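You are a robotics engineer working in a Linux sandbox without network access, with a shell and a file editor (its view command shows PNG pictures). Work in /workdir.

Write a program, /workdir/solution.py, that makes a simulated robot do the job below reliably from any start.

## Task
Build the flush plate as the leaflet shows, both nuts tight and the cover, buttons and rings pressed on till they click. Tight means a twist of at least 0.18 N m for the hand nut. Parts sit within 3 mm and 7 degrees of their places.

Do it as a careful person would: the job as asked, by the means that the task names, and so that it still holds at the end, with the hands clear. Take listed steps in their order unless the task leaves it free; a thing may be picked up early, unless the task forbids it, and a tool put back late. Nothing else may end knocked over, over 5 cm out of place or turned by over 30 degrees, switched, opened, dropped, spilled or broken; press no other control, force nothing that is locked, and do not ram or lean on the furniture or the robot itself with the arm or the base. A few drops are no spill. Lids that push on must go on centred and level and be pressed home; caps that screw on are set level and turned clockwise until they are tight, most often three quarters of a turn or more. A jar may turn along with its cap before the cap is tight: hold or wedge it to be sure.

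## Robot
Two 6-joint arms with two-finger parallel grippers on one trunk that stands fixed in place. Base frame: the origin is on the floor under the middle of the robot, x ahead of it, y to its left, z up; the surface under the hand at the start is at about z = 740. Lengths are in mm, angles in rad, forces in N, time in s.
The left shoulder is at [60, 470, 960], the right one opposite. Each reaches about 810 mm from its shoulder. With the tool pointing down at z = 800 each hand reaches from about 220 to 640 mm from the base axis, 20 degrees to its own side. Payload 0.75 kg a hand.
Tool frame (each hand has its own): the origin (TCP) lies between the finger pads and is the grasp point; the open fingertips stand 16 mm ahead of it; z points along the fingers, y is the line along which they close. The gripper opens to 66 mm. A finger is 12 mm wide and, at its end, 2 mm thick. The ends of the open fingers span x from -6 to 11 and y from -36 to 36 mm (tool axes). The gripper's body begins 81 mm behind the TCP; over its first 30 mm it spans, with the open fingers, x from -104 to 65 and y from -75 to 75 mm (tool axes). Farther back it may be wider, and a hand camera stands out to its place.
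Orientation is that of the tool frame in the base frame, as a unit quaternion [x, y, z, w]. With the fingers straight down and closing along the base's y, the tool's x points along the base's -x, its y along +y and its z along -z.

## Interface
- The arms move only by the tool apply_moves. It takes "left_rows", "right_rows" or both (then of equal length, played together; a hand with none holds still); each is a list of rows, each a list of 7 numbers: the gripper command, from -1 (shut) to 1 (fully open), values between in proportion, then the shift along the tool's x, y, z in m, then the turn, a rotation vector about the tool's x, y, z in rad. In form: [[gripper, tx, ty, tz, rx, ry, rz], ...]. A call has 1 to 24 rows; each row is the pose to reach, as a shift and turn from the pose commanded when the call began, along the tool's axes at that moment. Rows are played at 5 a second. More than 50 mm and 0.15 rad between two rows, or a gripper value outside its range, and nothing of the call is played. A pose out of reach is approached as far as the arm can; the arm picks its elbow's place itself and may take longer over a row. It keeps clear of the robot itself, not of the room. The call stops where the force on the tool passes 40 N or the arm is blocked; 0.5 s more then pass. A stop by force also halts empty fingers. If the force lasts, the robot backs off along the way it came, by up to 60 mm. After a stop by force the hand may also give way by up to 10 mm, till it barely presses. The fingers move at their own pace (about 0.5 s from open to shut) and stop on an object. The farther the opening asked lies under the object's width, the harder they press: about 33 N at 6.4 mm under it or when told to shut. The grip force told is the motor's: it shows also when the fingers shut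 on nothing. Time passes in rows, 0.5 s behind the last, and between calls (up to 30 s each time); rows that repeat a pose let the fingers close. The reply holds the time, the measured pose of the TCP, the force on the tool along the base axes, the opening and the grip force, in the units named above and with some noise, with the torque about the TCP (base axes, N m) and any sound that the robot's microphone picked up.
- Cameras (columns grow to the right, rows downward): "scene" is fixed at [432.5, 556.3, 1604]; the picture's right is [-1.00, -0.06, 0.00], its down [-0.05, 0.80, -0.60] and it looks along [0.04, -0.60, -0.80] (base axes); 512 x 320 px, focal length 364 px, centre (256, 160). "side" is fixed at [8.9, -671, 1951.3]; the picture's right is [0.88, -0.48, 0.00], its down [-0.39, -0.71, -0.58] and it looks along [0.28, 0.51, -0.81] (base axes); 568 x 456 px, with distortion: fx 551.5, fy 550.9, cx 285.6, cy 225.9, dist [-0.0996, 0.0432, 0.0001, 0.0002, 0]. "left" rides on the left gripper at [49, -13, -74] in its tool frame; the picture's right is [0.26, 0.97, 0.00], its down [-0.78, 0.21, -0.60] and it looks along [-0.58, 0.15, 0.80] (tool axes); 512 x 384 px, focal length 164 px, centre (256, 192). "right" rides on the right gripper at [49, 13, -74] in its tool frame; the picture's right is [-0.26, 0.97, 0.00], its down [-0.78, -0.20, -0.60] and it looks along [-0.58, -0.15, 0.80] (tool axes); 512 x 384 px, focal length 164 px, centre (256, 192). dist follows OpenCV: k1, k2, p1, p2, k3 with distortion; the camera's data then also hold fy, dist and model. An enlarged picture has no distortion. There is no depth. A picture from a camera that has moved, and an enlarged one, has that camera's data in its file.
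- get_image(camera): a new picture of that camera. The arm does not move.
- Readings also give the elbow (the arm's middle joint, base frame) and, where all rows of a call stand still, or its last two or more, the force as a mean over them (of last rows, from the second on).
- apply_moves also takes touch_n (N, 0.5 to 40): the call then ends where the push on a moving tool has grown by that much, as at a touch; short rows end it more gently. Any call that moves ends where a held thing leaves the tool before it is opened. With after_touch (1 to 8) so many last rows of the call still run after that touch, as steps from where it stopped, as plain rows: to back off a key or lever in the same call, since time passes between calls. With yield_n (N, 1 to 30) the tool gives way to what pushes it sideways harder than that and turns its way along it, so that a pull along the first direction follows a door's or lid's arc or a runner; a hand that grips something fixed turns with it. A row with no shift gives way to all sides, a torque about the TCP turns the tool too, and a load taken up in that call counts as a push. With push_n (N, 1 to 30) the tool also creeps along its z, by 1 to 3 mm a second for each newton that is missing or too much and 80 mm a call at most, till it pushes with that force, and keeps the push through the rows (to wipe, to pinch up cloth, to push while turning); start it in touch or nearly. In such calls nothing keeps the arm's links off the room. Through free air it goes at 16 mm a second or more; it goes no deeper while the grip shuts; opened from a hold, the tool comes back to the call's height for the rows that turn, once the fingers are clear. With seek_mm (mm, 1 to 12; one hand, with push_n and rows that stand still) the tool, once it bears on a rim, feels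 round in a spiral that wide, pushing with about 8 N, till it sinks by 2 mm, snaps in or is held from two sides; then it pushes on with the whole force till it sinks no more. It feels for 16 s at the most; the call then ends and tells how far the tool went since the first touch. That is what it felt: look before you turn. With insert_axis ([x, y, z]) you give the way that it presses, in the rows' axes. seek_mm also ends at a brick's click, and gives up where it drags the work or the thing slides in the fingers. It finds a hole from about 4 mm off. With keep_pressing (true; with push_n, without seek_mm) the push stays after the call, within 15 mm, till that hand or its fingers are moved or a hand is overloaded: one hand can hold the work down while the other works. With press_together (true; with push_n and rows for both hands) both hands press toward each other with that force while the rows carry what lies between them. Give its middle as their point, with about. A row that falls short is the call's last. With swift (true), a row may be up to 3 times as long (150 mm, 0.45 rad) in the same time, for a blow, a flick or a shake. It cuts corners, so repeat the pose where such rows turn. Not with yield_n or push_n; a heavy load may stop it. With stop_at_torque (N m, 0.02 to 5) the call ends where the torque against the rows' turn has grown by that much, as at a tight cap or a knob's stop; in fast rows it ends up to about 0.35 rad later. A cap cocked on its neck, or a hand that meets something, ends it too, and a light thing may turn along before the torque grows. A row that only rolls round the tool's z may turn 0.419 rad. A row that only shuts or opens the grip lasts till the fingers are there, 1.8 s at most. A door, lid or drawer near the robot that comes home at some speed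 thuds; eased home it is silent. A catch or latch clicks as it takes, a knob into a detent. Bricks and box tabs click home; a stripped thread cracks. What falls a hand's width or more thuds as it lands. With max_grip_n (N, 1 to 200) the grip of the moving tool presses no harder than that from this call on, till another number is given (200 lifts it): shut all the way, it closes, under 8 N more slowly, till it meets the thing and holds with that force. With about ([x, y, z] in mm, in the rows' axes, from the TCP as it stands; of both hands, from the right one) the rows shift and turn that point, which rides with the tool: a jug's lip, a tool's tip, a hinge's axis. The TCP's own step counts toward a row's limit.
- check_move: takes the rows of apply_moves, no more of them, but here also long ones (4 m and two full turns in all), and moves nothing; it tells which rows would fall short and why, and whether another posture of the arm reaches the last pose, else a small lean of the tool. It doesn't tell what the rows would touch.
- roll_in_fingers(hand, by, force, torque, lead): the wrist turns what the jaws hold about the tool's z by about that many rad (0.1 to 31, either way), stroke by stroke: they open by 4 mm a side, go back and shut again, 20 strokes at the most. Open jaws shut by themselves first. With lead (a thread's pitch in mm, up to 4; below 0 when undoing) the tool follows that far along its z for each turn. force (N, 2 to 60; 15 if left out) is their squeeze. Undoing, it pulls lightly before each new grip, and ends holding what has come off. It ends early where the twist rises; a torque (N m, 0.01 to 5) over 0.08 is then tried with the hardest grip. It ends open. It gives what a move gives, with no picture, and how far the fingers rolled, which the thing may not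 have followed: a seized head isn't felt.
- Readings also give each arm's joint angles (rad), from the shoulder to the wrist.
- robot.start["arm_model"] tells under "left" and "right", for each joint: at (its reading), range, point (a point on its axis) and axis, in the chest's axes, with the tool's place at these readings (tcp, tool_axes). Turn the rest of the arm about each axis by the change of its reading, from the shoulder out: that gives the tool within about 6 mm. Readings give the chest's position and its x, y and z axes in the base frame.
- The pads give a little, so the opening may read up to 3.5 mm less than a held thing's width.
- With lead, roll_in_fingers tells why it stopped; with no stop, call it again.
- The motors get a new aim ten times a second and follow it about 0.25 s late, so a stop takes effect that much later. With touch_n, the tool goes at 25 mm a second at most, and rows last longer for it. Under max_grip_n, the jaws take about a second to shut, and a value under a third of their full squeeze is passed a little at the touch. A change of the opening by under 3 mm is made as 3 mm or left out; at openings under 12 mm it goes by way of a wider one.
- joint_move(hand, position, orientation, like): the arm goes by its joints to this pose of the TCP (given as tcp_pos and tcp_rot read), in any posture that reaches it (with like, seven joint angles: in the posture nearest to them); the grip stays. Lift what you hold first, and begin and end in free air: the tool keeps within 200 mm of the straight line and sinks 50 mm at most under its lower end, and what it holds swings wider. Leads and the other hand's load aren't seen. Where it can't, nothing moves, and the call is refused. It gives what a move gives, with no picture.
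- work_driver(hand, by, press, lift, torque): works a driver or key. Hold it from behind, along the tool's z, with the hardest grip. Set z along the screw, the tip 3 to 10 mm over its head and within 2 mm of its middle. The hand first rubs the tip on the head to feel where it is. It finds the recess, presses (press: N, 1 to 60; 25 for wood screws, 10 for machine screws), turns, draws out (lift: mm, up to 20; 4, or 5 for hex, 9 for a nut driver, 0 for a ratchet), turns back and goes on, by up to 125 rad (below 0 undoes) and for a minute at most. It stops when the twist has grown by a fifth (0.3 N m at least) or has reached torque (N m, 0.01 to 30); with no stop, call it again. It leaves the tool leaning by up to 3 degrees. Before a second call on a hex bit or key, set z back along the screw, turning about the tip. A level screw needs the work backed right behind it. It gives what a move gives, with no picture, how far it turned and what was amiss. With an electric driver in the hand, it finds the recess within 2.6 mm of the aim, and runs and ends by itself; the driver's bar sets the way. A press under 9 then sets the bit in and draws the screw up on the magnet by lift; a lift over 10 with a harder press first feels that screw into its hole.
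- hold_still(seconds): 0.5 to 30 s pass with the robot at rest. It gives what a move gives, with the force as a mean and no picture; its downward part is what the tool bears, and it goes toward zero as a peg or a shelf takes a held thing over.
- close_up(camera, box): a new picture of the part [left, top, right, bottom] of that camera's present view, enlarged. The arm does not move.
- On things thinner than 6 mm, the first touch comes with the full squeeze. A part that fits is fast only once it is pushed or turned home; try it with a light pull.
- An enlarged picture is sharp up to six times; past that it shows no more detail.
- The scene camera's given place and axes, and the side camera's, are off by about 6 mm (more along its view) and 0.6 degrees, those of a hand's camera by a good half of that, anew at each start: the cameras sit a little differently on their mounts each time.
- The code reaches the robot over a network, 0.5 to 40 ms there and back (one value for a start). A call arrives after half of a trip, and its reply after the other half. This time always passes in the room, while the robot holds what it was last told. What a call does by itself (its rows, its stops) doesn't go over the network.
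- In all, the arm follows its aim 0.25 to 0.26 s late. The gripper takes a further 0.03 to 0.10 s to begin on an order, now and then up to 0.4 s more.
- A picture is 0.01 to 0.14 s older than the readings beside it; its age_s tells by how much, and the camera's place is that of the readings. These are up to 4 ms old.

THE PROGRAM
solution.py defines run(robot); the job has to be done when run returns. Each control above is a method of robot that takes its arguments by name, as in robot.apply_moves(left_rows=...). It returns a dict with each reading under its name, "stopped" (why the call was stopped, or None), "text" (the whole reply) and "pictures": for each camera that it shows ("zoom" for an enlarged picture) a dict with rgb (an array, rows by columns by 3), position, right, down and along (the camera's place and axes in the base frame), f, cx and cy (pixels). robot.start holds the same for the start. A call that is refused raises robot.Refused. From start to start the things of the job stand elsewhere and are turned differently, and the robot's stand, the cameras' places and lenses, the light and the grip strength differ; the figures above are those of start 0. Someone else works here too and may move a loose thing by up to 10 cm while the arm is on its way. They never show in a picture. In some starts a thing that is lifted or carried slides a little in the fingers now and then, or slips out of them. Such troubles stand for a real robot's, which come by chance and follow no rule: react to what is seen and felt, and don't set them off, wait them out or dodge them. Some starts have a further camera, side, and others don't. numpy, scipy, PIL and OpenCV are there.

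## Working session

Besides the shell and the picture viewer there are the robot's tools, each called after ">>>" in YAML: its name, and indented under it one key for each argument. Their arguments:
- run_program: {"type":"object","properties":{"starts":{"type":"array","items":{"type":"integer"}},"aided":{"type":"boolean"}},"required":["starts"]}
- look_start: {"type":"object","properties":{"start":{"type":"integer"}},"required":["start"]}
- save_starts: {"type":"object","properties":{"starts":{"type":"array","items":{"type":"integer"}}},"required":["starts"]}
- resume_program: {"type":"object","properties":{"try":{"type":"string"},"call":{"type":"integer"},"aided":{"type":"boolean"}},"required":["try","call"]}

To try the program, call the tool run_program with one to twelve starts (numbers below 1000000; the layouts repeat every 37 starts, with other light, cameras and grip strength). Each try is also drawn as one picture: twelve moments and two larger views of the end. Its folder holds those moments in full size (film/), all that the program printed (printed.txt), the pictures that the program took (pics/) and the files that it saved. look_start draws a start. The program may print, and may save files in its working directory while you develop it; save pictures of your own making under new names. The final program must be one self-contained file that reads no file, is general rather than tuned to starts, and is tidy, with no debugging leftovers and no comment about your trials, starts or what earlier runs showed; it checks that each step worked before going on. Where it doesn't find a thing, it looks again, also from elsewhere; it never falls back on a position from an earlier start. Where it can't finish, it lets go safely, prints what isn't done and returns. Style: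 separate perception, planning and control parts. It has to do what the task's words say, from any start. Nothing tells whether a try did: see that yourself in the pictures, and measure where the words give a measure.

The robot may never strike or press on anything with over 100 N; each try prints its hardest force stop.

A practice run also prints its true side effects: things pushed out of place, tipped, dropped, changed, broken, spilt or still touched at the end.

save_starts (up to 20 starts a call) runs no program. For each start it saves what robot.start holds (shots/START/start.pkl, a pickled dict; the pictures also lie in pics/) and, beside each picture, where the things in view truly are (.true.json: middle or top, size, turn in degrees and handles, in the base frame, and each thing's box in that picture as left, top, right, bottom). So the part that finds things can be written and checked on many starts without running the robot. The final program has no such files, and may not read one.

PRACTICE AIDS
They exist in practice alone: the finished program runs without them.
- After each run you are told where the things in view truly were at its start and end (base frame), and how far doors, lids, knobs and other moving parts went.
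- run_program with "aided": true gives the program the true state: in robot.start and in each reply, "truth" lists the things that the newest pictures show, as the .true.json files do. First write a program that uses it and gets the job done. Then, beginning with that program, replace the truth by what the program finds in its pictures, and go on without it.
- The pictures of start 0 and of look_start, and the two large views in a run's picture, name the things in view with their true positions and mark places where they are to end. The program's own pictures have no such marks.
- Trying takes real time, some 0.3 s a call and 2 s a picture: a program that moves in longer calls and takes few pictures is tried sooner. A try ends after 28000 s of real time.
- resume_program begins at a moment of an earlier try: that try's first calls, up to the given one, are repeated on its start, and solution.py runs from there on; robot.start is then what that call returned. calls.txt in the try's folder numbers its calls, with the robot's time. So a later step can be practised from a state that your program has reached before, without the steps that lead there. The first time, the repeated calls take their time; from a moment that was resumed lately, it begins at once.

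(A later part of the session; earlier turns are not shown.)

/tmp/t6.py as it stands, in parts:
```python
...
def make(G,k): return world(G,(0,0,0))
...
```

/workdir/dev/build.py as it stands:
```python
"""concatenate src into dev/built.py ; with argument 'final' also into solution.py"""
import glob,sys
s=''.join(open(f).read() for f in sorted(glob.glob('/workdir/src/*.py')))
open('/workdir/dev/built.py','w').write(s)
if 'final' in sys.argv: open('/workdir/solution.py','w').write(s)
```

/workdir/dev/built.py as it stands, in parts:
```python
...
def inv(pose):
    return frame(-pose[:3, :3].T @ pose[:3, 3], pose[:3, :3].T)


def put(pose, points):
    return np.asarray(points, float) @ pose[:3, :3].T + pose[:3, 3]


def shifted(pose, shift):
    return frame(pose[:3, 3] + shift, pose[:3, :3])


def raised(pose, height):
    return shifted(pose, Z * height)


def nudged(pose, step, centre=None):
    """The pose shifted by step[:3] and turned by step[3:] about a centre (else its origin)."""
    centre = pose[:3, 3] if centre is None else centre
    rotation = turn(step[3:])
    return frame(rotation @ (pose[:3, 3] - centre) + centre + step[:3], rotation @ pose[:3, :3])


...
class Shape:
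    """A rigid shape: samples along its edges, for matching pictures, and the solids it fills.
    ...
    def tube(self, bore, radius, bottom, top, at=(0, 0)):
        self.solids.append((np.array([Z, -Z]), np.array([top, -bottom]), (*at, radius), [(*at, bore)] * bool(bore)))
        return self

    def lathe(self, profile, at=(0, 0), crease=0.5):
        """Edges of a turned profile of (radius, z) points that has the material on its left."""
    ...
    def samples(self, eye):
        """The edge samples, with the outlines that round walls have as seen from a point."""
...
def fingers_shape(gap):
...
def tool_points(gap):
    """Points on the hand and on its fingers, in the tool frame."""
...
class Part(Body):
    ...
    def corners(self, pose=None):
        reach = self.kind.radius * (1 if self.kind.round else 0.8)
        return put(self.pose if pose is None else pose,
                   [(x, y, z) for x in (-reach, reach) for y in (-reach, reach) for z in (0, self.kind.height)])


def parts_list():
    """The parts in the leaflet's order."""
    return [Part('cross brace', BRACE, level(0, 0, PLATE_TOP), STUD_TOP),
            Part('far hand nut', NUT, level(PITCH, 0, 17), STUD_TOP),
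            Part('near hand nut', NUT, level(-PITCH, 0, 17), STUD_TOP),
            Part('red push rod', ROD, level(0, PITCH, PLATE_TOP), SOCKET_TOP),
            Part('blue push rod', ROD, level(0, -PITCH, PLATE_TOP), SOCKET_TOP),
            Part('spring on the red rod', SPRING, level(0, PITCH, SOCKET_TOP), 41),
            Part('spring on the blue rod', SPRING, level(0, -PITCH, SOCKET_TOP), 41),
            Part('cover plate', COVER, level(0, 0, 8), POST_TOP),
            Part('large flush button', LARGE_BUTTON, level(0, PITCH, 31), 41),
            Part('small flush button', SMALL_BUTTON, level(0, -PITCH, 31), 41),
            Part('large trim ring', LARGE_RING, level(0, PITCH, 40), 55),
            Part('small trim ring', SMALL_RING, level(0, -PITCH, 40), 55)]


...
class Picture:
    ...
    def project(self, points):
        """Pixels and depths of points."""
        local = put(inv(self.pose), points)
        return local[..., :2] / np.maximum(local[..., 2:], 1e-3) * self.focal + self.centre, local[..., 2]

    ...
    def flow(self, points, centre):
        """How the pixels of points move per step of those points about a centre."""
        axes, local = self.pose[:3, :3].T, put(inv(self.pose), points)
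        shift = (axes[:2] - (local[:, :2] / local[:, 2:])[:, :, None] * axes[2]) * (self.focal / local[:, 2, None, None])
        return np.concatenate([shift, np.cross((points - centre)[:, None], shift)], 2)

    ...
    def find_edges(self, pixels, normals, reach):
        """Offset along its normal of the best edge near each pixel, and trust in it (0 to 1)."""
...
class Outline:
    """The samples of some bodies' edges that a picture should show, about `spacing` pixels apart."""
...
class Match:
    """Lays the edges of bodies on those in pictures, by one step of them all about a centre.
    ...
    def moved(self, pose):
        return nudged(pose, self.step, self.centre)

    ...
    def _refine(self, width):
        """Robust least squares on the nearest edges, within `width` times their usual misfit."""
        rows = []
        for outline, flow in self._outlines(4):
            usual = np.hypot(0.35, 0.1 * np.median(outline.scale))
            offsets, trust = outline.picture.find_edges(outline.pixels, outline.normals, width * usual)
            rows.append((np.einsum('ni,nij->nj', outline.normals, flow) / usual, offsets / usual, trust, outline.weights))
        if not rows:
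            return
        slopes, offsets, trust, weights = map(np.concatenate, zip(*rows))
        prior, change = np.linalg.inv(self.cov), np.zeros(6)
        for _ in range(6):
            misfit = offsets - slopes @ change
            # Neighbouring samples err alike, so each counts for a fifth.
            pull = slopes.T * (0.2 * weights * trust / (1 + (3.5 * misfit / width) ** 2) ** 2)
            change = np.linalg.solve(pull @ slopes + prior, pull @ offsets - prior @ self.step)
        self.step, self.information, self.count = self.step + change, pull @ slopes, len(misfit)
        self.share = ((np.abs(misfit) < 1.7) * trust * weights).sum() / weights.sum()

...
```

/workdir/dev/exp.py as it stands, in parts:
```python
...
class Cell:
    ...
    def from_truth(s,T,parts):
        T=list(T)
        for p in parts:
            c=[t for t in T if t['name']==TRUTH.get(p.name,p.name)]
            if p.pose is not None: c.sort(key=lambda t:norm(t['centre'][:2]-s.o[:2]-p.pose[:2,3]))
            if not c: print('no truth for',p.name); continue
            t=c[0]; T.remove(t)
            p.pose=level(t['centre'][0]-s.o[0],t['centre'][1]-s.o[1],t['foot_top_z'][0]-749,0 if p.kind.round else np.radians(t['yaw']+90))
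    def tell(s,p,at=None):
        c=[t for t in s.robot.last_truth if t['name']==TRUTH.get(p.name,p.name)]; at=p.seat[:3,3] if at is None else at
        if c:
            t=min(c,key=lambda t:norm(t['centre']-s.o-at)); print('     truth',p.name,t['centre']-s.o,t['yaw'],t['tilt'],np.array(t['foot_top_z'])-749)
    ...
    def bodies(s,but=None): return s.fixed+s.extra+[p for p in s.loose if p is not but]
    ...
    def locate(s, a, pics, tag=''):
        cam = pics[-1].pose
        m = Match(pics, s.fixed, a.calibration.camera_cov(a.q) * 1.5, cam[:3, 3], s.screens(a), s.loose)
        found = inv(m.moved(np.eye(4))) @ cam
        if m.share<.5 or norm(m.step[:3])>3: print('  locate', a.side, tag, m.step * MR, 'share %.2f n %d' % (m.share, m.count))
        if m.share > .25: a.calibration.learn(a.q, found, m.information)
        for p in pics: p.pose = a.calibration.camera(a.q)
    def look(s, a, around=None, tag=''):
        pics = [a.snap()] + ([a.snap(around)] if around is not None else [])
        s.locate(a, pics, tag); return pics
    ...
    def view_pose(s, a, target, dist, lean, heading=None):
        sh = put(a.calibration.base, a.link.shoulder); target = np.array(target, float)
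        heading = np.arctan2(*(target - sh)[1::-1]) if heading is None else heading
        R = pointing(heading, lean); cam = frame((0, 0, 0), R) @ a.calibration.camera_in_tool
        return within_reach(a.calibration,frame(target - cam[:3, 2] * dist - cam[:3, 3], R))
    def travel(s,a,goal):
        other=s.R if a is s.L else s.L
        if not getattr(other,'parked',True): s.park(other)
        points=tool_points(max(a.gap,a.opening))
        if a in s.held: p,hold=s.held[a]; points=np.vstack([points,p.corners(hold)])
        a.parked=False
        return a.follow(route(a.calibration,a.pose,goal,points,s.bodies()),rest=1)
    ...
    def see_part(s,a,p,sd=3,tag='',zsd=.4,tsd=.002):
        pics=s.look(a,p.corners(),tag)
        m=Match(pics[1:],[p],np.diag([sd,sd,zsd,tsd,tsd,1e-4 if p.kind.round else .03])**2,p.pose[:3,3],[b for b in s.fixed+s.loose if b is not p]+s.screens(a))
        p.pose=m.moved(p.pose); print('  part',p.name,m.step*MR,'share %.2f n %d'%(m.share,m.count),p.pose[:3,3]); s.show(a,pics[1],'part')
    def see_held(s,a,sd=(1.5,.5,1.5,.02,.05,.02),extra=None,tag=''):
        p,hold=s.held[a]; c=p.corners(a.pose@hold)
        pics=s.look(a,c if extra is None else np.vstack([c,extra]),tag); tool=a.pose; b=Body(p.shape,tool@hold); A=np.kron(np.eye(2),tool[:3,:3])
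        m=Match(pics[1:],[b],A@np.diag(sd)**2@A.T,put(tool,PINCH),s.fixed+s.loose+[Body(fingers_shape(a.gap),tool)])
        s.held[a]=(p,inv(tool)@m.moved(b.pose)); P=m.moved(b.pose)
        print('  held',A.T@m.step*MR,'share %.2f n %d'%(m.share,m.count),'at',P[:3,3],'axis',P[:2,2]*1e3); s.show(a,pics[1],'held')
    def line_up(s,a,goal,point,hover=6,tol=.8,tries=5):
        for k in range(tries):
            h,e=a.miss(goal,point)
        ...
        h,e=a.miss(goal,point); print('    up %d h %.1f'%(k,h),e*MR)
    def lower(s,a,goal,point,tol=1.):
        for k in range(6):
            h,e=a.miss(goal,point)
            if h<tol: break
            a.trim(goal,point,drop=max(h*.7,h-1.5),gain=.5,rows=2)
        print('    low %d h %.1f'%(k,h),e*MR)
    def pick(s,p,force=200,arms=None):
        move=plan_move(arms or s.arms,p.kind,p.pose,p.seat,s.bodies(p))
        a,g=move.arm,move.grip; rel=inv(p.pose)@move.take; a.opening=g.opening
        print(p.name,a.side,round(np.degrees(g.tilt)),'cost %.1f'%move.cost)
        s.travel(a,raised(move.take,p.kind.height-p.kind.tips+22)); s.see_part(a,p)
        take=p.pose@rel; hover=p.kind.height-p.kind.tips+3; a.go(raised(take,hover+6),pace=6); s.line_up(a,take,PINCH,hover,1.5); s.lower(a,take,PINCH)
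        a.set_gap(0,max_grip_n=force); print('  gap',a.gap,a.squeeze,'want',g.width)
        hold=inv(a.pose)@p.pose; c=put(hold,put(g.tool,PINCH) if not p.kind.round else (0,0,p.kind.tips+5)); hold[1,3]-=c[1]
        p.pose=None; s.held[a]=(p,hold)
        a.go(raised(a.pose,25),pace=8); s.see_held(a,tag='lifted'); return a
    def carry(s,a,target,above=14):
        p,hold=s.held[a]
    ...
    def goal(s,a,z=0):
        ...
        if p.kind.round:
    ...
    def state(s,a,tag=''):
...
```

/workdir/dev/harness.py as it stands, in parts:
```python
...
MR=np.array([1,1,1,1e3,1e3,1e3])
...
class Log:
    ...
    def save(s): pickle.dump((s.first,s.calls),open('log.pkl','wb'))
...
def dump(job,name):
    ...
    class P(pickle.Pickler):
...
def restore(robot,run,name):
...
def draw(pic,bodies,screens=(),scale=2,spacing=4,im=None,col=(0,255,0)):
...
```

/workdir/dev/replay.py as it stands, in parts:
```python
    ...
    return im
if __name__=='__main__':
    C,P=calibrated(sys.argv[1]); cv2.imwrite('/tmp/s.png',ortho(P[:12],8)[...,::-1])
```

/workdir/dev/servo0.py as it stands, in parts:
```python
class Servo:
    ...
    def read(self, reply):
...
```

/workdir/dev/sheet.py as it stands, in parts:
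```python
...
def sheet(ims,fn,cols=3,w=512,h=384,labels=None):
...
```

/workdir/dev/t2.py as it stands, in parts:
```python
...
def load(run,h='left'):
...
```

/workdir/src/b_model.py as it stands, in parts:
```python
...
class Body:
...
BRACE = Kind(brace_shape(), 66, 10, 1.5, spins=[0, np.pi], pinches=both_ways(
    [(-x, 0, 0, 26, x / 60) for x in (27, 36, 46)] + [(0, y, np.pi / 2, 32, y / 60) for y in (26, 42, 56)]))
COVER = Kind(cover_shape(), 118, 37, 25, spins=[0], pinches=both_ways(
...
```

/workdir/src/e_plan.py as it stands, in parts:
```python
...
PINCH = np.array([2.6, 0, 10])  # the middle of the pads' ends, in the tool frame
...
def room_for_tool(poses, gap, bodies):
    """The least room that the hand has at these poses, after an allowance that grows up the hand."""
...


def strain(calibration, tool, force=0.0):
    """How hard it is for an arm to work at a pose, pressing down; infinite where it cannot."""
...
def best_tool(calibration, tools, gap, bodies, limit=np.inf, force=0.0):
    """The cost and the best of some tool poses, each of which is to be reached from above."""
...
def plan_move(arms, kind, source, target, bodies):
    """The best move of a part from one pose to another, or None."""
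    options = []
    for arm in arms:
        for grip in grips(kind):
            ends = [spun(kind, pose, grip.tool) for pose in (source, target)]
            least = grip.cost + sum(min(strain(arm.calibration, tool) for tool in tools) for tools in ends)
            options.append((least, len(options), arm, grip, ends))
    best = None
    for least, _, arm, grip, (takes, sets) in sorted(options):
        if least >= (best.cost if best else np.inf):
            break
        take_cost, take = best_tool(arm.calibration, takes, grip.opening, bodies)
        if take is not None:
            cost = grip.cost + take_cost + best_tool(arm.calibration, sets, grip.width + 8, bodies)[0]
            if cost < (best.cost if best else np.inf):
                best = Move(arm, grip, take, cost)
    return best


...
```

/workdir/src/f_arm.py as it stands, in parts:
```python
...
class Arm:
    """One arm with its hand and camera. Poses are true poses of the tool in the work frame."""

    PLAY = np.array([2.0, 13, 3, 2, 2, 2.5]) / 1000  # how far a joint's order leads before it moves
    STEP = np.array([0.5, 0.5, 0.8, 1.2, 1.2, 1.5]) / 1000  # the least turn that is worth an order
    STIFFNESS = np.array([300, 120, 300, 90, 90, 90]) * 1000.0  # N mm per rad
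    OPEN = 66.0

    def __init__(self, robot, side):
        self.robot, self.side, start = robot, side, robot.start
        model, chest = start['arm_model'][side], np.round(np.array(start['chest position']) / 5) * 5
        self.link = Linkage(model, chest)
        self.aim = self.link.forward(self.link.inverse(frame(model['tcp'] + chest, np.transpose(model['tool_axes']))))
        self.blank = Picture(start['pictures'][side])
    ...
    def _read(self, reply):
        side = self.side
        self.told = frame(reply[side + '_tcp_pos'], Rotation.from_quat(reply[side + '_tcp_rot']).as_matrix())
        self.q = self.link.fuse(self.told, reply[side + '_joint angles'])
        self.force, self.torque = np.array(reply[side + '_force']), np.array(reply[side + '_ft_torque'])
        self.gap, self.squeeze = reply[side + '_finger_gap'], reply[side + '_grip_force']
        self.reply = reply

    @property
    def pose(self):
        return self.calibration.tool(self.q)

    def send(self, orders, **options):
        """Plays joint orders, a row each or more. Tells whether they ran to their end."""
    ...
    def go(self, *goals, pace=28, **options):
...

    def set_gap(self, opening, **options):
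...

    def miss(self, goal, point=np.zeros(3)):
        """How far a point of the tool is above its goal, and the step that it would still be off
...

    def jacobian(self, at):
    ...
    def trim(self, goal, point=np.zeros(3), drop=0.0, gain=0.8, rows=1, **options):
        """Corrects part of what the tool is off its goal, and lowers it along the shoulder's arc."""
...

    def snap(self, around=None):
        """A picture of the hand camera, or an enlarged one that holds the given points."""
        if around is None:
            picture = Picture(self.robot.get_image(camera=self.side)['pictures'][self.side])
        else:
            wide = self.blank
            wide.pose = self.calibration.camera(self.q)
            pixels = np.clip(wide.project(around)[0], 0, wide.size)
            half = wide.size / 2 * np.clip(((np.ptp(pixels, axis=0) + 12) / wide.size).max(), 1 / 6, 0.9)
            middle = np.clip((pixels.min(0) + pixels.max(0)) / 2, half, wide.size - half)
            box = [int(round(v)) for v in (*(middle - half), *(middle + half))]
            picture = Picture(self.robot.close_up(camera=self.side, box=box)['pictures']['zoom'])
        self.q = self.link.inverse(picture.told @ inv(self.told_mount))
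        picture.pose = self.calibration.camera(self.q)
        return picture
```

```bash
cd /workdir; python - <<'EOF'
s=open('src/f_arm.py').read()
s=s.replace("PLAY = np.array([2.0, 13, 3, 2, 2, 2.5]) / 1000","PLAY = np.array([2.0, 15, 3, 2, 2, 2.5]) / 1000")
s=s.replace("STIFFNESS = np.array([300, 120, 300, 90, 90, 90]) * 1000.0","STIFFNESS = np.array([43, 265, 227, 78, 37, 10.4]) * 1000")
s=s.replace('''    def snap(self''','''    def lean(self, force, point):
        """What the orders must lead by for a point of the tool to press down with a force."""
        return -force * self.jacobian(put(self.pose, point))[2] / self.STIFFNESS

    def snap(self''')
s=s.replace("        self.reply = reply\n","        self.reply = reply\n        for k in reply:\n            if 'sound' in k and reply[k]: print('   SOUND', k, reply[k])\n")
open('src/f_arm.py','w').write(s)
s=open('src/b_model.py').read()
s=s.replace("for x in (27, 36, 46)] + [(0, y, np.pi / 2, 32, y / 60) for y in (26, 42, 56)]","for x in (32, 44)] + [(0, y, np.pi / 2, 32, y / 60) for y in (29, 42, 55)]")
open('src/b_model.py','w').write(s)
s=open('src/e_plan.py').read()
s=s.replace("take_cost, take = best_tool(arm.calibration, takes, grip.opening, bodies)","take_cost, take = best_tool(arm.calibration, takes, grip.opening, bodies + [Body(kind.shape, source)])")
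open('src/e_plan.py','w').write(s)
s=open('dev/exp.py').read()
a=s.index("    def lower(s"); b=s.index("    def pick(s")
s=s[:a]+'''    def lower(s,a,goal,point,tol=1.,limit=7,gain=.5):
        """straight down to the goal; returns the height that is left"""
        for k in range(8):
            h=a.miss(goal,point)[0]
            if h<tol or (k and a.force[2]>limit): break
            drop=min(max(h*.7,h-1.5),9); nxt=raised(goal,h-drop)
            now=a.miss(raised(goal,h),point)[1]; e=a.miss(nxt,point)[1]
            a.trim(nudged(nxt,-(1-gain)*now,put(nxt,point)),point,drop=drop,gain=1,rows=2)
        h,e=a.miss(goal,point); print('    low %d h %.1f'%(k,h),e*MR,'Fz',a.force[2]); return h
    def enter(s,a,depth=4,hover=5):
        for k in range(6):
            s.see_held(a); g,pt=s.goal(a); s.line_up(a,g,pt,hover)
            if s.lower(a,raised(g,-depth-1),pt)<2.5: return True
            s.state(a,'stuck'); a.go(raised(g,hover),pace=5)
    def press(s,a,forces,point):
        o=a.order; l=a.lean(1,point); last=0
        for f in forces:
            ok=a.send([o+l*(last+f)/2,o+l*f,o+l*f]); last=f
            if a in s.held: s.state(a,'press %d'%f)
            else: print('    press',f,put(a.pose,point),a.force)
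            if not ok: return
        a.send([o+l*last/2,o,o])
    def release(s,a,up=40):
        p,hold=s.held.pop(a); p.pose=a.pose@hold; a.set_gap(a.gap+12); a.go(raised(a.pose,up),pace=8); s.see_part(a,p,2,zsd=3,tsd=.05); s.tell(p)
'''+s[b:]
s=s.replace("a.go(raised(take,hover+6),pace=6); s.line_up(a,take,PINCH,hover,1.5); s.lower(a,take,PINCH)","a.go(raised(take,hover+4),pace=6); s.line_up(a,raised(take,hover-3),PINCH,4,1.5); s.lower(a,take,PINCH)")
s=s.replace("        hold=inv(a.pose)@p.pose;","        assert a.gap>g.width-4\n        hold=inv(a.pose)@p.pose;")
open('dev/exp.py','w').write(s)
EOF
python dev/build.py
cat > solution.py <<'EOF'
import sys; sys.path.insert(0,'/workdir/dev')
from exp import *
def run(robot):
    C=restore(robot,'015','surveyed')
    try: main(C)
    finally: C.robot.save()
def main(C):
    p=C.P['cross brace']; a=C.pick(p); C.carry(a,p.entry)
    g,pt=C.goal(a); C.line_up(a,g,pt,8,2)
    assert C.enter(a); g,pt=C.goal(a,-26); C.lower(a,g,pt,limit=9); C.press(a,[5,10],pt); C.release(a); dump(C,'brace')
    p=C.P['near hand nut']; a=C.pick(p); C.carry(a,p.entry)
    g,pt=C.goal(a); C.line_up(a,g,pt,8,2); C.see_held(a); g,pt=C.goal(a); C.line_up(a,g,pt,5); dump(C,'nutover')
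    C.lower(a,raised(g,-8),pt); C.state(a); C.see_held(a); C.tell(p); dump(C,'nuton'); print(a.reply['text'])
EOF
```

```text
(no output)
```

>>> resume_program:
  try: "015_start6"
  call: 13
  aided: true

```text
start 6: the program ran to its end; ended at 91 s after 65 calls; force stops 0; side effects: flush nut1 is still touched; picture: runs/016_start6/film.png
truly, at the start (base frame, mm): cross brace middle [607.0, 255.0, 764.0], turned -90.0 degrees; red push rod middle [313.0, 49.0, 766.0], turned 58.0 degrees; return spring middle [385.0, 78.0, 756.0], turned -31.0 degrees; blue push rod middle [352.0, 35.0, 766.0], turned -9.0 degrees; return spring middle [366.0, 282.0, 756.0], turned -24.0 degrees; hand nut middle [517.0, 270.0, 757.0], turned -91.0 degrees; large flush button middle [344.0, -87.0, 761.0], turned -8.0 degrees; hand nut middle [476.0, 256.0, 757.0], turned 4.0 degrees; small flush button middle [320.0, -193.0, 761.0], turned -84.0 degrees; cover plate middle [496.0, -219.0, 767.0], turned -90.0 degrees; large trim ring middle [332.0, 143.0, 754.0], turned 99.0 degrees; small trim ring middle [326.0, -306.0, 754.0], turned 118.0 degrees; back plate middle [472.0, 15.0, 769.0], turned -90.0 degrees; flush plate board middle [502.0, 5.0, 749.0], turned -90.0 degrees; flush plate leaflet middle [634.0, -55.0, 897.0], turned -90.0 degrees; guest soap middle [385.0, -380.0, 751.0], turned -90.0 degrees
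truly, at the end (base frame, mm): cross brace middle [472.0, 14.0, 762.0], turned -90.0 degrees; red push rod middle [313.0, 49.0, 766.0], turned 58.0 degrees; return spring middle [385.0, 78.0, 756.0], turned -31.0 degrees; blue push rod middle [352.0, 35.0, 766.0], turned -9.0 degrees; return spring middle [366.0, 282.0, 756.0], turned -24.0 degrees; hand nut middle [517.0, 270.0, 757.0], turned -91.0 degrees; large flush button middle [344.0, -87.0, 761.0], turned -8.0 degrees; hand nut middle [436.0, 9.0, 791.0], turned -12.0 degrees; small flush button middle [320.0, -193.0, 761.0], turned -84.0 degrees; cover plate middle [496.0, -219.0, 767.0], turned -90.0 degrees; large trim ring middle [332.0, 143.0, 754.0], turned 99.0 degrees; small trim ring middle [326.0, -306.0, 754.0], turned 118.0 degrees; back plate middle [472.0, 14.0, 769.0], turned -90.0 degrees; flush plate board middle [502.0, 5.0, 749.0], turned -90.0 degrees; flush plate leaflet middle [634.0, -55.0, 897.0], turned -90.0 degrees; guest soap middle [385.0, -380.0, 751.0], turned -90.0 degrees
truly, parts that move: green guest tray left front ear turns from 90 (shut) to 0 (open) degrees: -0 at the start, -0 to -0 on the way, -0 at the end; green guest tray left inner wall turns from 90 (shut) to 0 (open) degrees: -0 at the start, -0 to -0 on the way, -0 at the end
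 ] share 0.81 n 297 at [133.28 241.93  31.86] axis [ 3.41 -3.29]
    up 3 h 1.4 [ 0.47  0.13  0.    2.04 -7.46 -3.87]
  held [-0.01  0.    0.1  -0.44  1.57  0.61] share 0.80 n 294 at [-0.31 -2.39 34.75] axis [11.67  5.44]
    up 4 h 7.3 [  0.77  -1.95   0.     0.56 -11.18  -4.82]
    low 2 h 0.6 [-0.6   0.58  0.   -5.48 -8.79  5.04] Fz 1.3
    low 5 h 1.0 [ -0.65   0.98   0.   -12.71  -9.23  -0.31] Fz 8.3
    press 5 [ 0.48 -0.77  1.11] axis [  9.28 -12.83] F [-5.5  7.6  6.8] lead [-0.13 11.33 19.25 -4.58 -5.5   3.94]
    press 10 [ 0.55 -0.64  0.87] axis [ 7.67 -7.73] F [ 6.8 -9.5 13.9] lead [-0.89 27.35 16.28 -8.06 10.1   7.1 ]
  part cross brace [-0.22 -0.67  0.61 -9.51 -4.35 -0.52] share 0.82 n 539 [ 0.2  -1.41  8.68]
     truth cross brace [ 0. -1. 13.] -90.0 0 [ 8. 18.]
near hand nut left 10 cost 0.1
  part near hand nut [-0.58  0.92  0.14  0.04  0.02 -0.  ] share 0.29 n 423 [  3.42 241.92   0.14]
    up 2 h 2.5 [ 1.1  -0.63  0.   -5.02 -8.08  2.17]
    low 2 h 0.5 [  0.86   1.16   0.   -14.8  -13.44   2.93] Fz 2.8
  gap 26.2 32.8 want 26.6
  held [ 1.72 -0.55 -4.4  -3.92 -7.38 -0.07] share 0.68 n 406 at [  2.26 240.08  31.76] axis [-9.8   3.09]
    up 1 h 5.7 [ -0.04  -1.92   0.   -12.16 -10.89  -1.43]
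  held [ 0.17 -0.08 -0.24  3.01  3.75 -0.83] share 0.76 n 402 at [-41.85   0.61  39.2 ] axis [ 11.17 -13.26]
    up 2 h 3.6 [-0.65 -0.18  0.   -6.6  -8.48  1.21]
    low 1 h 11.5 [-0.67 -0.03  0.   -8.05 -9.78  1.82] Fz 11.4
     [ 2.79 -2.6  19.46] axis [-2.33  7.04] F [-6.8  9.7 11.4] lead [-1.89 18.86  7.84 -3.9  -8.67 -0.7 ]
  held [ 0.1   0.02  0.05 -5.04 28.55  1.08] share 0.76 n 379 at [-39.15  -3.45  36.5 ] axis [ 13.32 -16.85]
     truth near hand nut [-36.  -6.  42.] -12.0 2 [33. 51.]
clock: 91.2
left_tcp_pos: [438.0, 7.3, 802.3]
left_tcp_rot: [0.382, 0.92, -0.022, 0.084]
left_force: [-6.8, 9.7, 11.4]
left_ft_torque: [0.3, 0.21, -0.02]
left_finger_gap: 26.2
left_grip_force: 32.8
left_joint angles: [0.901, 0.942, 0.0, 0.93, -0.049, 1.103, 0.131]
left_elbow: [233.1, 251.9, 1087.8]
right_tcp_pos: [280.8, -378.6, 1005.7]
right_tcp_rot: [-0.173, 0.982, 0.024, 0.067]
right_force: [0.5, 0.5, -0.2]
right_ft_torque: [0.01, 0.04, -0.01]
right_finger_gap: 65.9
right_grip_force: 0.1
right_joint angles: [0.374, -0.476, 0.0, 2.217, 0.023, 1.262, 0.019]
right_elbow: [-19.0, -500.9, 1254.0]
left joints allow a turn about the tool's z of: [3.142, -2.793]
chest position: [0.1, 0.1, 960.1]
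chest axes: [[1.0, 0.0, 0.0002], [0.0, 1.0, 0.0], [-0.0002, 0.0, 1.0]]
```

```bash
cd /workdir/runs/016_start6; ls; python ../../dev/sheet.py /tmp/s.png $(ls v*.jpg | tail -6); wc -l calls.txt
```

```text
calls.txt
ck_0056_brace.pkl
ck_0075_nutover.pkl
ck_0078_nuton.pkl
film
film.png
log.pkl
pics
printed.txt
solution.py
v0017_part.jpg
v0029_held.jpg
v0037_held.jpg
v0056_part.jpg
v0059_part.jpg
v0068_held.jpg
v0073_held.jpg
v0078_held.jpg
78 calls.txt
```

View /tmp/s.png

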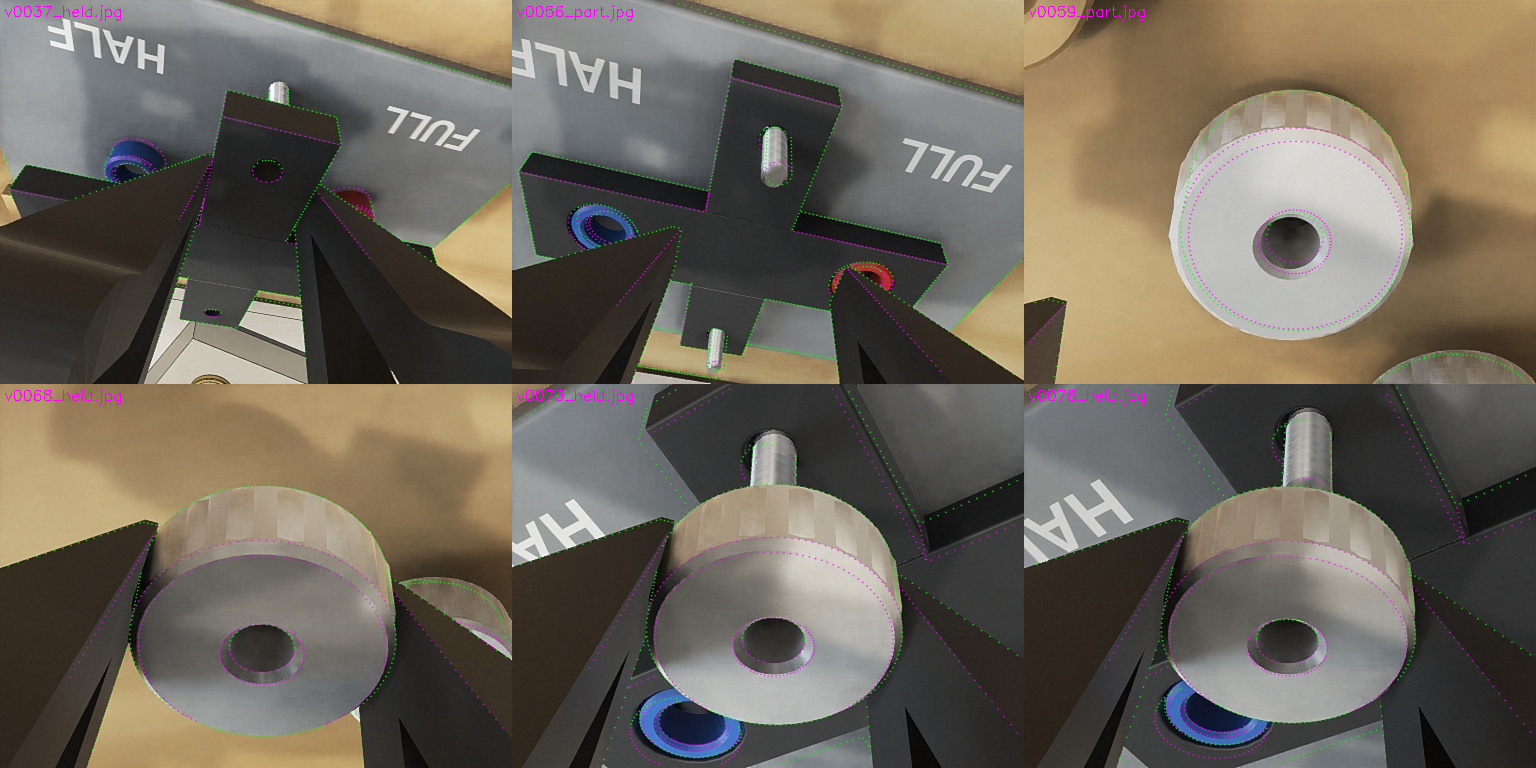

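```bash
cd /workdir; cat > solution.py <<'EOF'
import sys; sys.path.insert(0,'/workdir/dev')
from exp import *
def run(robot):
    C=restore(robot,'015','surveyed')
    try: main(C)
    finally: C.robot.save()
def main(C):
    out=[]
    for name in ('near hand nut','spring on the blue rod','large trim ring','red push rod','small flush button','small trim ring','large flush button','cover plate'):
        p=C.P[name]; a=C.L if p.pose[1,3]>-40 else C.R
        for lean,dh in ((.6,0),(0.05,.5),(-.3,-.4),(-.55,0)):
            c=p.pose[:3,3]+Z*p.kind.height/2; sh=put(a.calibration.base,a.link.shoulder); h=np.arctan2(*(c-sh)[1::-1])+dh
            for d in range(120 if name!='cover plate' else 190,400,10):
                T=C.view_pose(a,c,d,lean,h)
                if put(T,tool_points(66))[:,2].min()>50: break
            if not np.isfinite(strain(a.calibration,T)) or room_for_tool([T],66,C.bodies())<12: continue
            C.travel(a,T); C.look(a); 
            if lean==.6: C.from_truth(C.robot.last_truth,[p])
            pic=a.snap(p.corners()); pic.rgb=pic.rgb.astype(np.uint8); out.append((name,pic,p.pose,a.pose))
    pickle.dump(out,open('views.pkl','wb')); print(len(out))
    sheet([o[1].rgb for o in out],'all.png',cols=6,w=320,h=240)
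EOF
```

```text
(no output)
```

>>> resume_program:
  try: "015_start6"
  call: 13
  aided: true

```text
start 6: the program ran to its end; ended at 94 s after 66 calls; force stops 0; side effects: none; picture: runs/017_start6/film.png
truly, at the start (base frame, mm): cross brace middle [607.0, 255.0, 764.0], turned -90.0 degrees; red push rod middle [313.0, 49.0, 766.0], turned 58.0 degrees; return spring middle [385.0, 78.0, 756.0], turned -31.0 degrees; blue push rod middle [352.0, 35.0, 766.0], turned -9.0 degrees; return spring middle [366.0, 282.0, 756.0], turned -24.0 degrees; hand nut middle [517.0, 270.0, 757.0], turned -91.0 degrees; large flush button middle [344.0, -87.0, 761.0], turned -8.0 degrees; hand nut middle [476.0, 256.0, 757.0], turned 4.0 degrees; small flush button middle [320.0, -193.0, 761.0], turned -84.0 degrees; cover plate middle [496.0, -219.0, 767.0], turned -90.0 degrees; large trim ring middle [332.0, 143.0, 754.0], turned 99.0 degrees; small trim ring middle [326.0, -306.0, 754.0], turned 118.0 degrees; back plate middle [472.0, 15.0, 769.0], turned -90.0 degrees; flush plate board middle [502.0, 5.0, 749.0], turned -90.0 degrees; flush plate leaflet middle [634.0, -55.0, 897.0], turned -90.0 degrees; guest soap middle [385.0, -380.0, 751.0], turned -90.0 degrees
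truly, at the end (base frame, mm): cross brace middle [607.0, 255.0, 764.0], turned -90.0 degrees; red push rod middle [313.0, 49.0, 766.0], turned 58.0 degrees; return spring middle [385.0, 78.0, 756.0], turned -31.0 degrees; blue push rod middle [352.0, 35.0, 766.0], turned -9.0 degrees; return spring middle [366.0, 282.0, 756.0], turned -24.0 degrees; hand nut middle [517.0, 270.0, 757.0], turned -91.0 degrees; large flush button middle [344.0, -87.0, 761.0], turned -8.0 degrees; hand nut middle [476.0, 256.0, 757.0], turned 4.0 degrees; small flush button middle [320.0, -193.0, 761.0], turned -84.0 degrees; cover plate middle [496.0, -219.0, 767.0], turned -90.0 degrees; large trim ring middle [332.0, 143.0, 754.0], turned 99.0 degrees; small trim ring middle [326.0, -306.0, 754.0], turned 118.0 degrees; lip balm tin middle [468.0, -380.0, 750.0], turned -90.0 degrees; guest soap middle [385.0, -380.0, 751.0], turned -90.0 degrees; hand lotion middle [555.0, -380.0, 776.0], turned -90.0 degrees; green guest tray left inner wall middle [448.0, -462.0, 741.0], turned to -0.0 degrees (shut 90.0, open 0.0)
truly, parts that move: green guest tray left front ear turns from 90 (shut) to 0 (open) degrees: -0 at the start, -0 to -0 on the way, -0 at the end; green guest tray left inner wall turns from 90 (shut) to 0 (open) degrees: -0 at the start, -0 to -0 on the way, -0 at the end
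21
```

View /workdir/runs/017_start6/all.png

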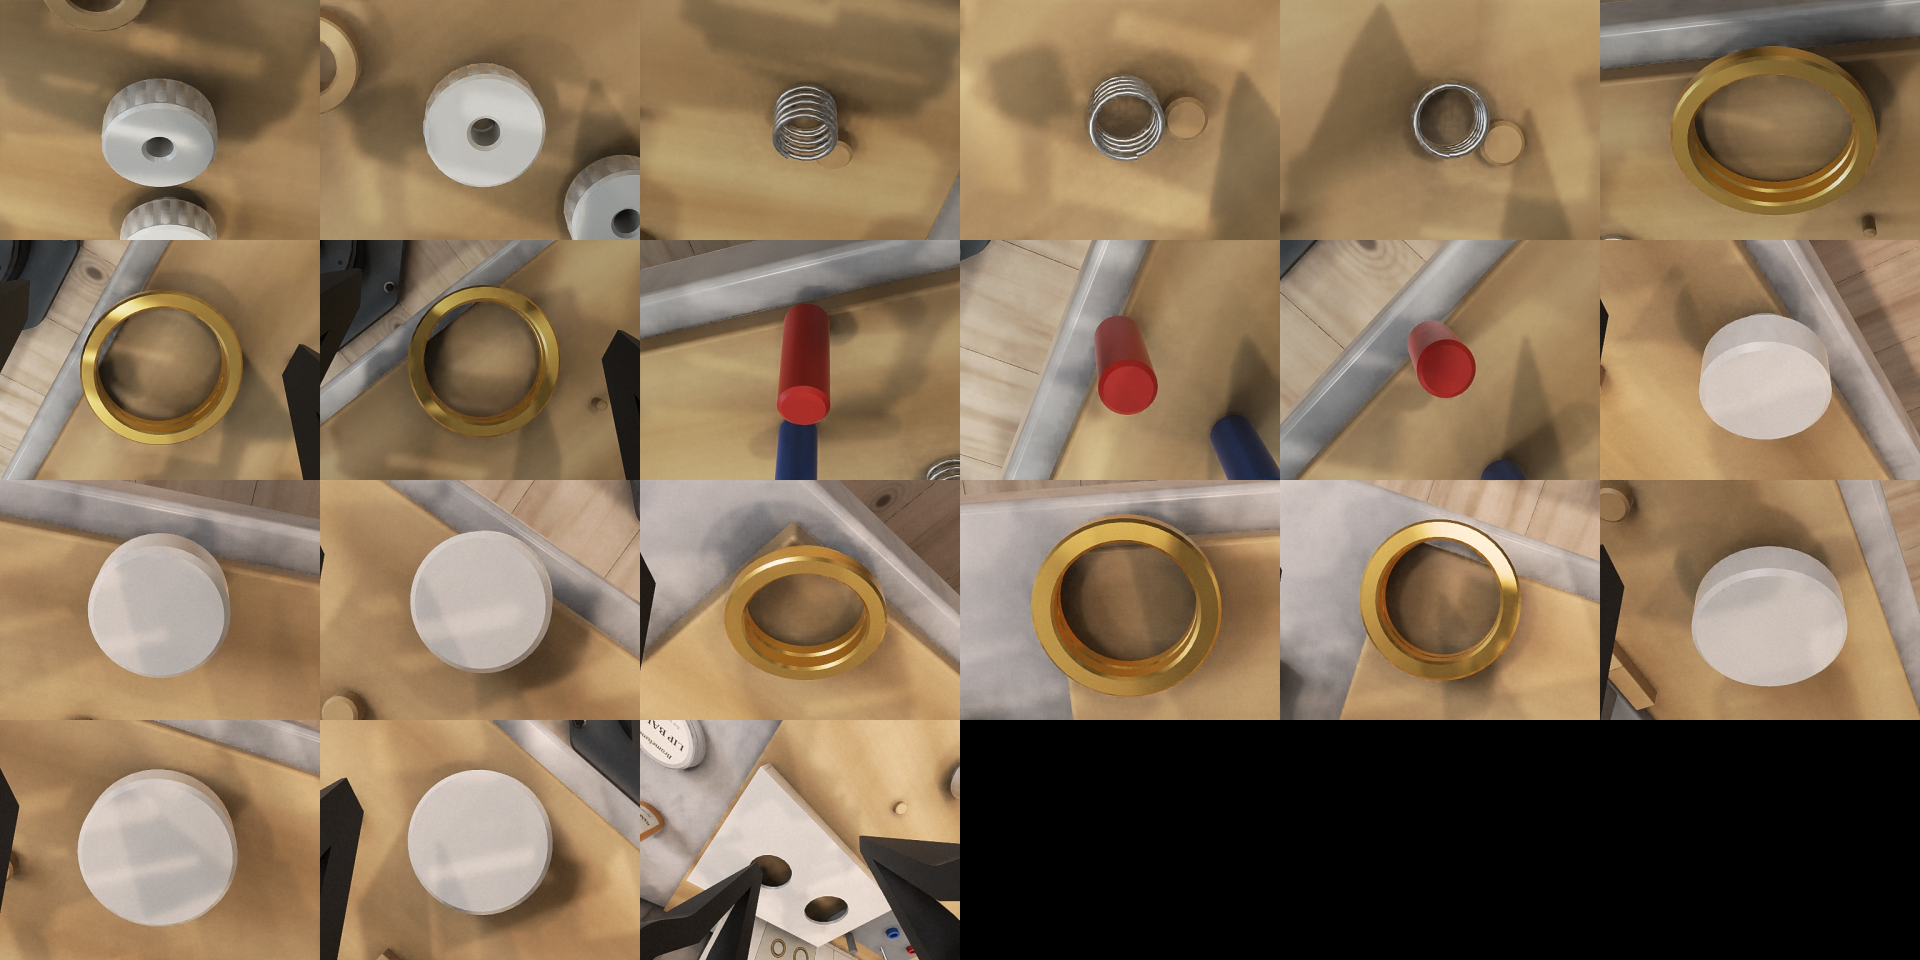

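```bash
cd /workdir/dev; cat > fitp.py <<'EOF'
from exp import *
def fit(views,make,x0,sd,reach=(6,5,4,3,2.5,2.5)):
    """make(x)->Shape; views (pic,pose,screens)"""
    x=np.array(x0,float); poses=[v[1] for v in views]; n=len(x)
    for rch in reach:
        A=[];b=[];w=[]; S0=make(x)
        for i,(pic,_,scr) in enumerate(views):
            eye=put(inv(poses[i]),pic.pose[:3,3]); s0=S0.samples(eye); P0=put(poses[i],s0[:,:3])
            o=Outline(pic,[Body(S0,poses[i])],scr); idx=[norm(P0-p,axis=1).argmin() for p in o.points]
            off,tr=pic.find_edges(o.pixels,o.normals,rch); J=np.zeros((len(idx),n+3*len(views)))
            for k in range(n):
                s1=make(x+np.eye(n)[k]*1e-3).samples(eye)
                J[:,k]=((pic.project(put(poses[i],s1[idx,:3]))[0]-o.pixels)*o.normals).sum(1)*1e3
            J[:,n+3*i:n+3*i+3]=np.einsum('ni,nij->nj',o.normals,pic.flow(o.points,poses[i][:3,3]))[:,:3]
            A.append(J);b.append(off);w.append(tr*o.weights)
        A,b,w=map(np.concatenate,(A,b,w)); pr=np.r_[1/np.array(sd)**2*np.ones(n),np.tile([1/4,1/4,1/.3**2],len(views))]
        cur=np.r_[x-x0,np.concatenate([(p-v[1])[:3,3] for p,v in zip(poses,views)])]; d=np.zeros(A.shape[1])
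        for _ in range(6):
            r=b-A@d; W=w/(1+(r*2.5/rch)**2)**2; H=(A.T*W)@A+np.diag(pr); d=np.linalg.solve(H,(A.T*W)@b-pr*cur)
        x=x+d[:n]; poses=[shifted(p,d[n+3*i:n+3*i+3]) for i,p in enumerate(poses)]
    print('  x',x,'sd',np.sqrt(np.diag(np.linalg.inv(H)))[:n],'share %.2f'%(((abs(r)<.9)*w).sum()/w.sum()),'dz',np.array([(p-v[1])[2,3] for p,v in zip(poses,views)]))
    return x,poses
V=pickle.load(open('/workdir/runs/017_start6/views.pkl','rb'))
for v in V: v[1].rgb=v[1].rgb.astype(np.float32)
def views(name,shape):
    out=[]
    for n,pic,pose,tool in V:
        if n==name:
            scr=[Body(fingers_shape(66),tool)]; m=Match([pic],[Body(shape,pose)],np.diag([2,2,.05,.001,.001,.0001])**2,pose[:3,3],scr); out.append((pic,m.moved(pose),scr))
    return out
ims=[]
def go(name,make,x0,sd=1):
    print(name); vs=views(name,make(np.array(x0,float))); x,poses=fit(vs,make,np.array(x0,float),sd)
    im=draw(vs[0][0],[Body(make(x),poses[0])],spacing=10); c=vs[0][0].project(poses[0][:3,3]+Z*10)[0]*2; r=int(min(380,(x[0]+10)*vs[0][0].focal/vs[0][0].project(poses[0][:3,3])[1]*2))
    ims.append(cv2.getRectSubPix(im,(2*r,int(1.5*r)),tuple(map(float,c))))
if __name__=='__main__':
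    go('near hand nut',lambda x:Shape().lathe([(0,0),(8,0),(8,x[1]),(x[0],x[1]),(x[0],x[2]),(x[3],17),(x[4],17),(x[5],x[6]),(x[5],0)]).tube(x[5],x[0],x[1],17),[13.8,6,16,12.9,4.2,3.3,16])
    go('red push rod',lambda x:Shape().lathe([(0,0),(5,0),(x[0],x[1]),(x[0],x[2]),(x[3],34),(0,34)]).tube(0,x[0],0,34),[6,1,33,5])
    for n,R in (('small flush button',17),('large flush button',23)):
        go(n,lambda x:Shape().lathe([(0,x[1]),(x[0],x[1]),(x[0],x[2]),(x[3],24),(0,24)]).tube(0,x[0],x[1],24),[R,10,22.5,R-1.3])
    for n,R in (('small trim ring',23),('large trim ring',29)):
        go(n,lambda x:Shape().lathe([(x[4],5),(x[4],x[6]),(R-2.4,0),(R-2.4,x[1]),(x[0],x[1]),(x[0],x[2]),(x[3],11),(x[5],11),(x[4],10),(x[4],5)]).tube(x[4],x[0],x[1],11).tube(x[4],R-2.4,0,5),[R,5,10,R-1,R-5.3,R-4.5,0.3])
    sheet(ims,'/tmp/s.png',cols=3,w=600,h=450)
EOF
python fitp.py
```

```text
near hand nut
  x [14.12  6.74 16.05 13.18  4.39  3.45 16.04] sd [0.03 0.07 0.05 0.03 0.03 0.03 0.06] share 0.90 dz [ 0.1  -0.09]
red push rod
  x [ 5.98  0.96 32.91  4.99] sd [0.01 0.12 0.07 0.02] share 0.96 dz [ 0.23 -0.07 -0.12]
small flush button
  x [17.22 11.17 22.5  15.67] sd [0.03 0.09 0.08 0.03] share 0.96 dz [ 0.12  0.06 -0.17]
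large flush button
  x [23.22 11.35 22.58 21.64] sd [0.04 0.09 0.09 0.03] share 0.98 dz [ 0.11  0.56 -0.66]
small trim ring
  x [22.88  3.83 11.05 22.87 17.9  18.7   0.41] sd [0.03 0.07 0.08 0.02 0.02 0.02 0.05] share 0.92 dz [-0.35  0.1  -0.14]
large trim ring
  x [28.7   4.   10.87 28.71 23.77 24.58  0.66] sd [0.04 0.08 0.09 0.03 0.03 0.03 0.05] share 0.89 dz [ 0.14 -0.24 -0.5 ]
```

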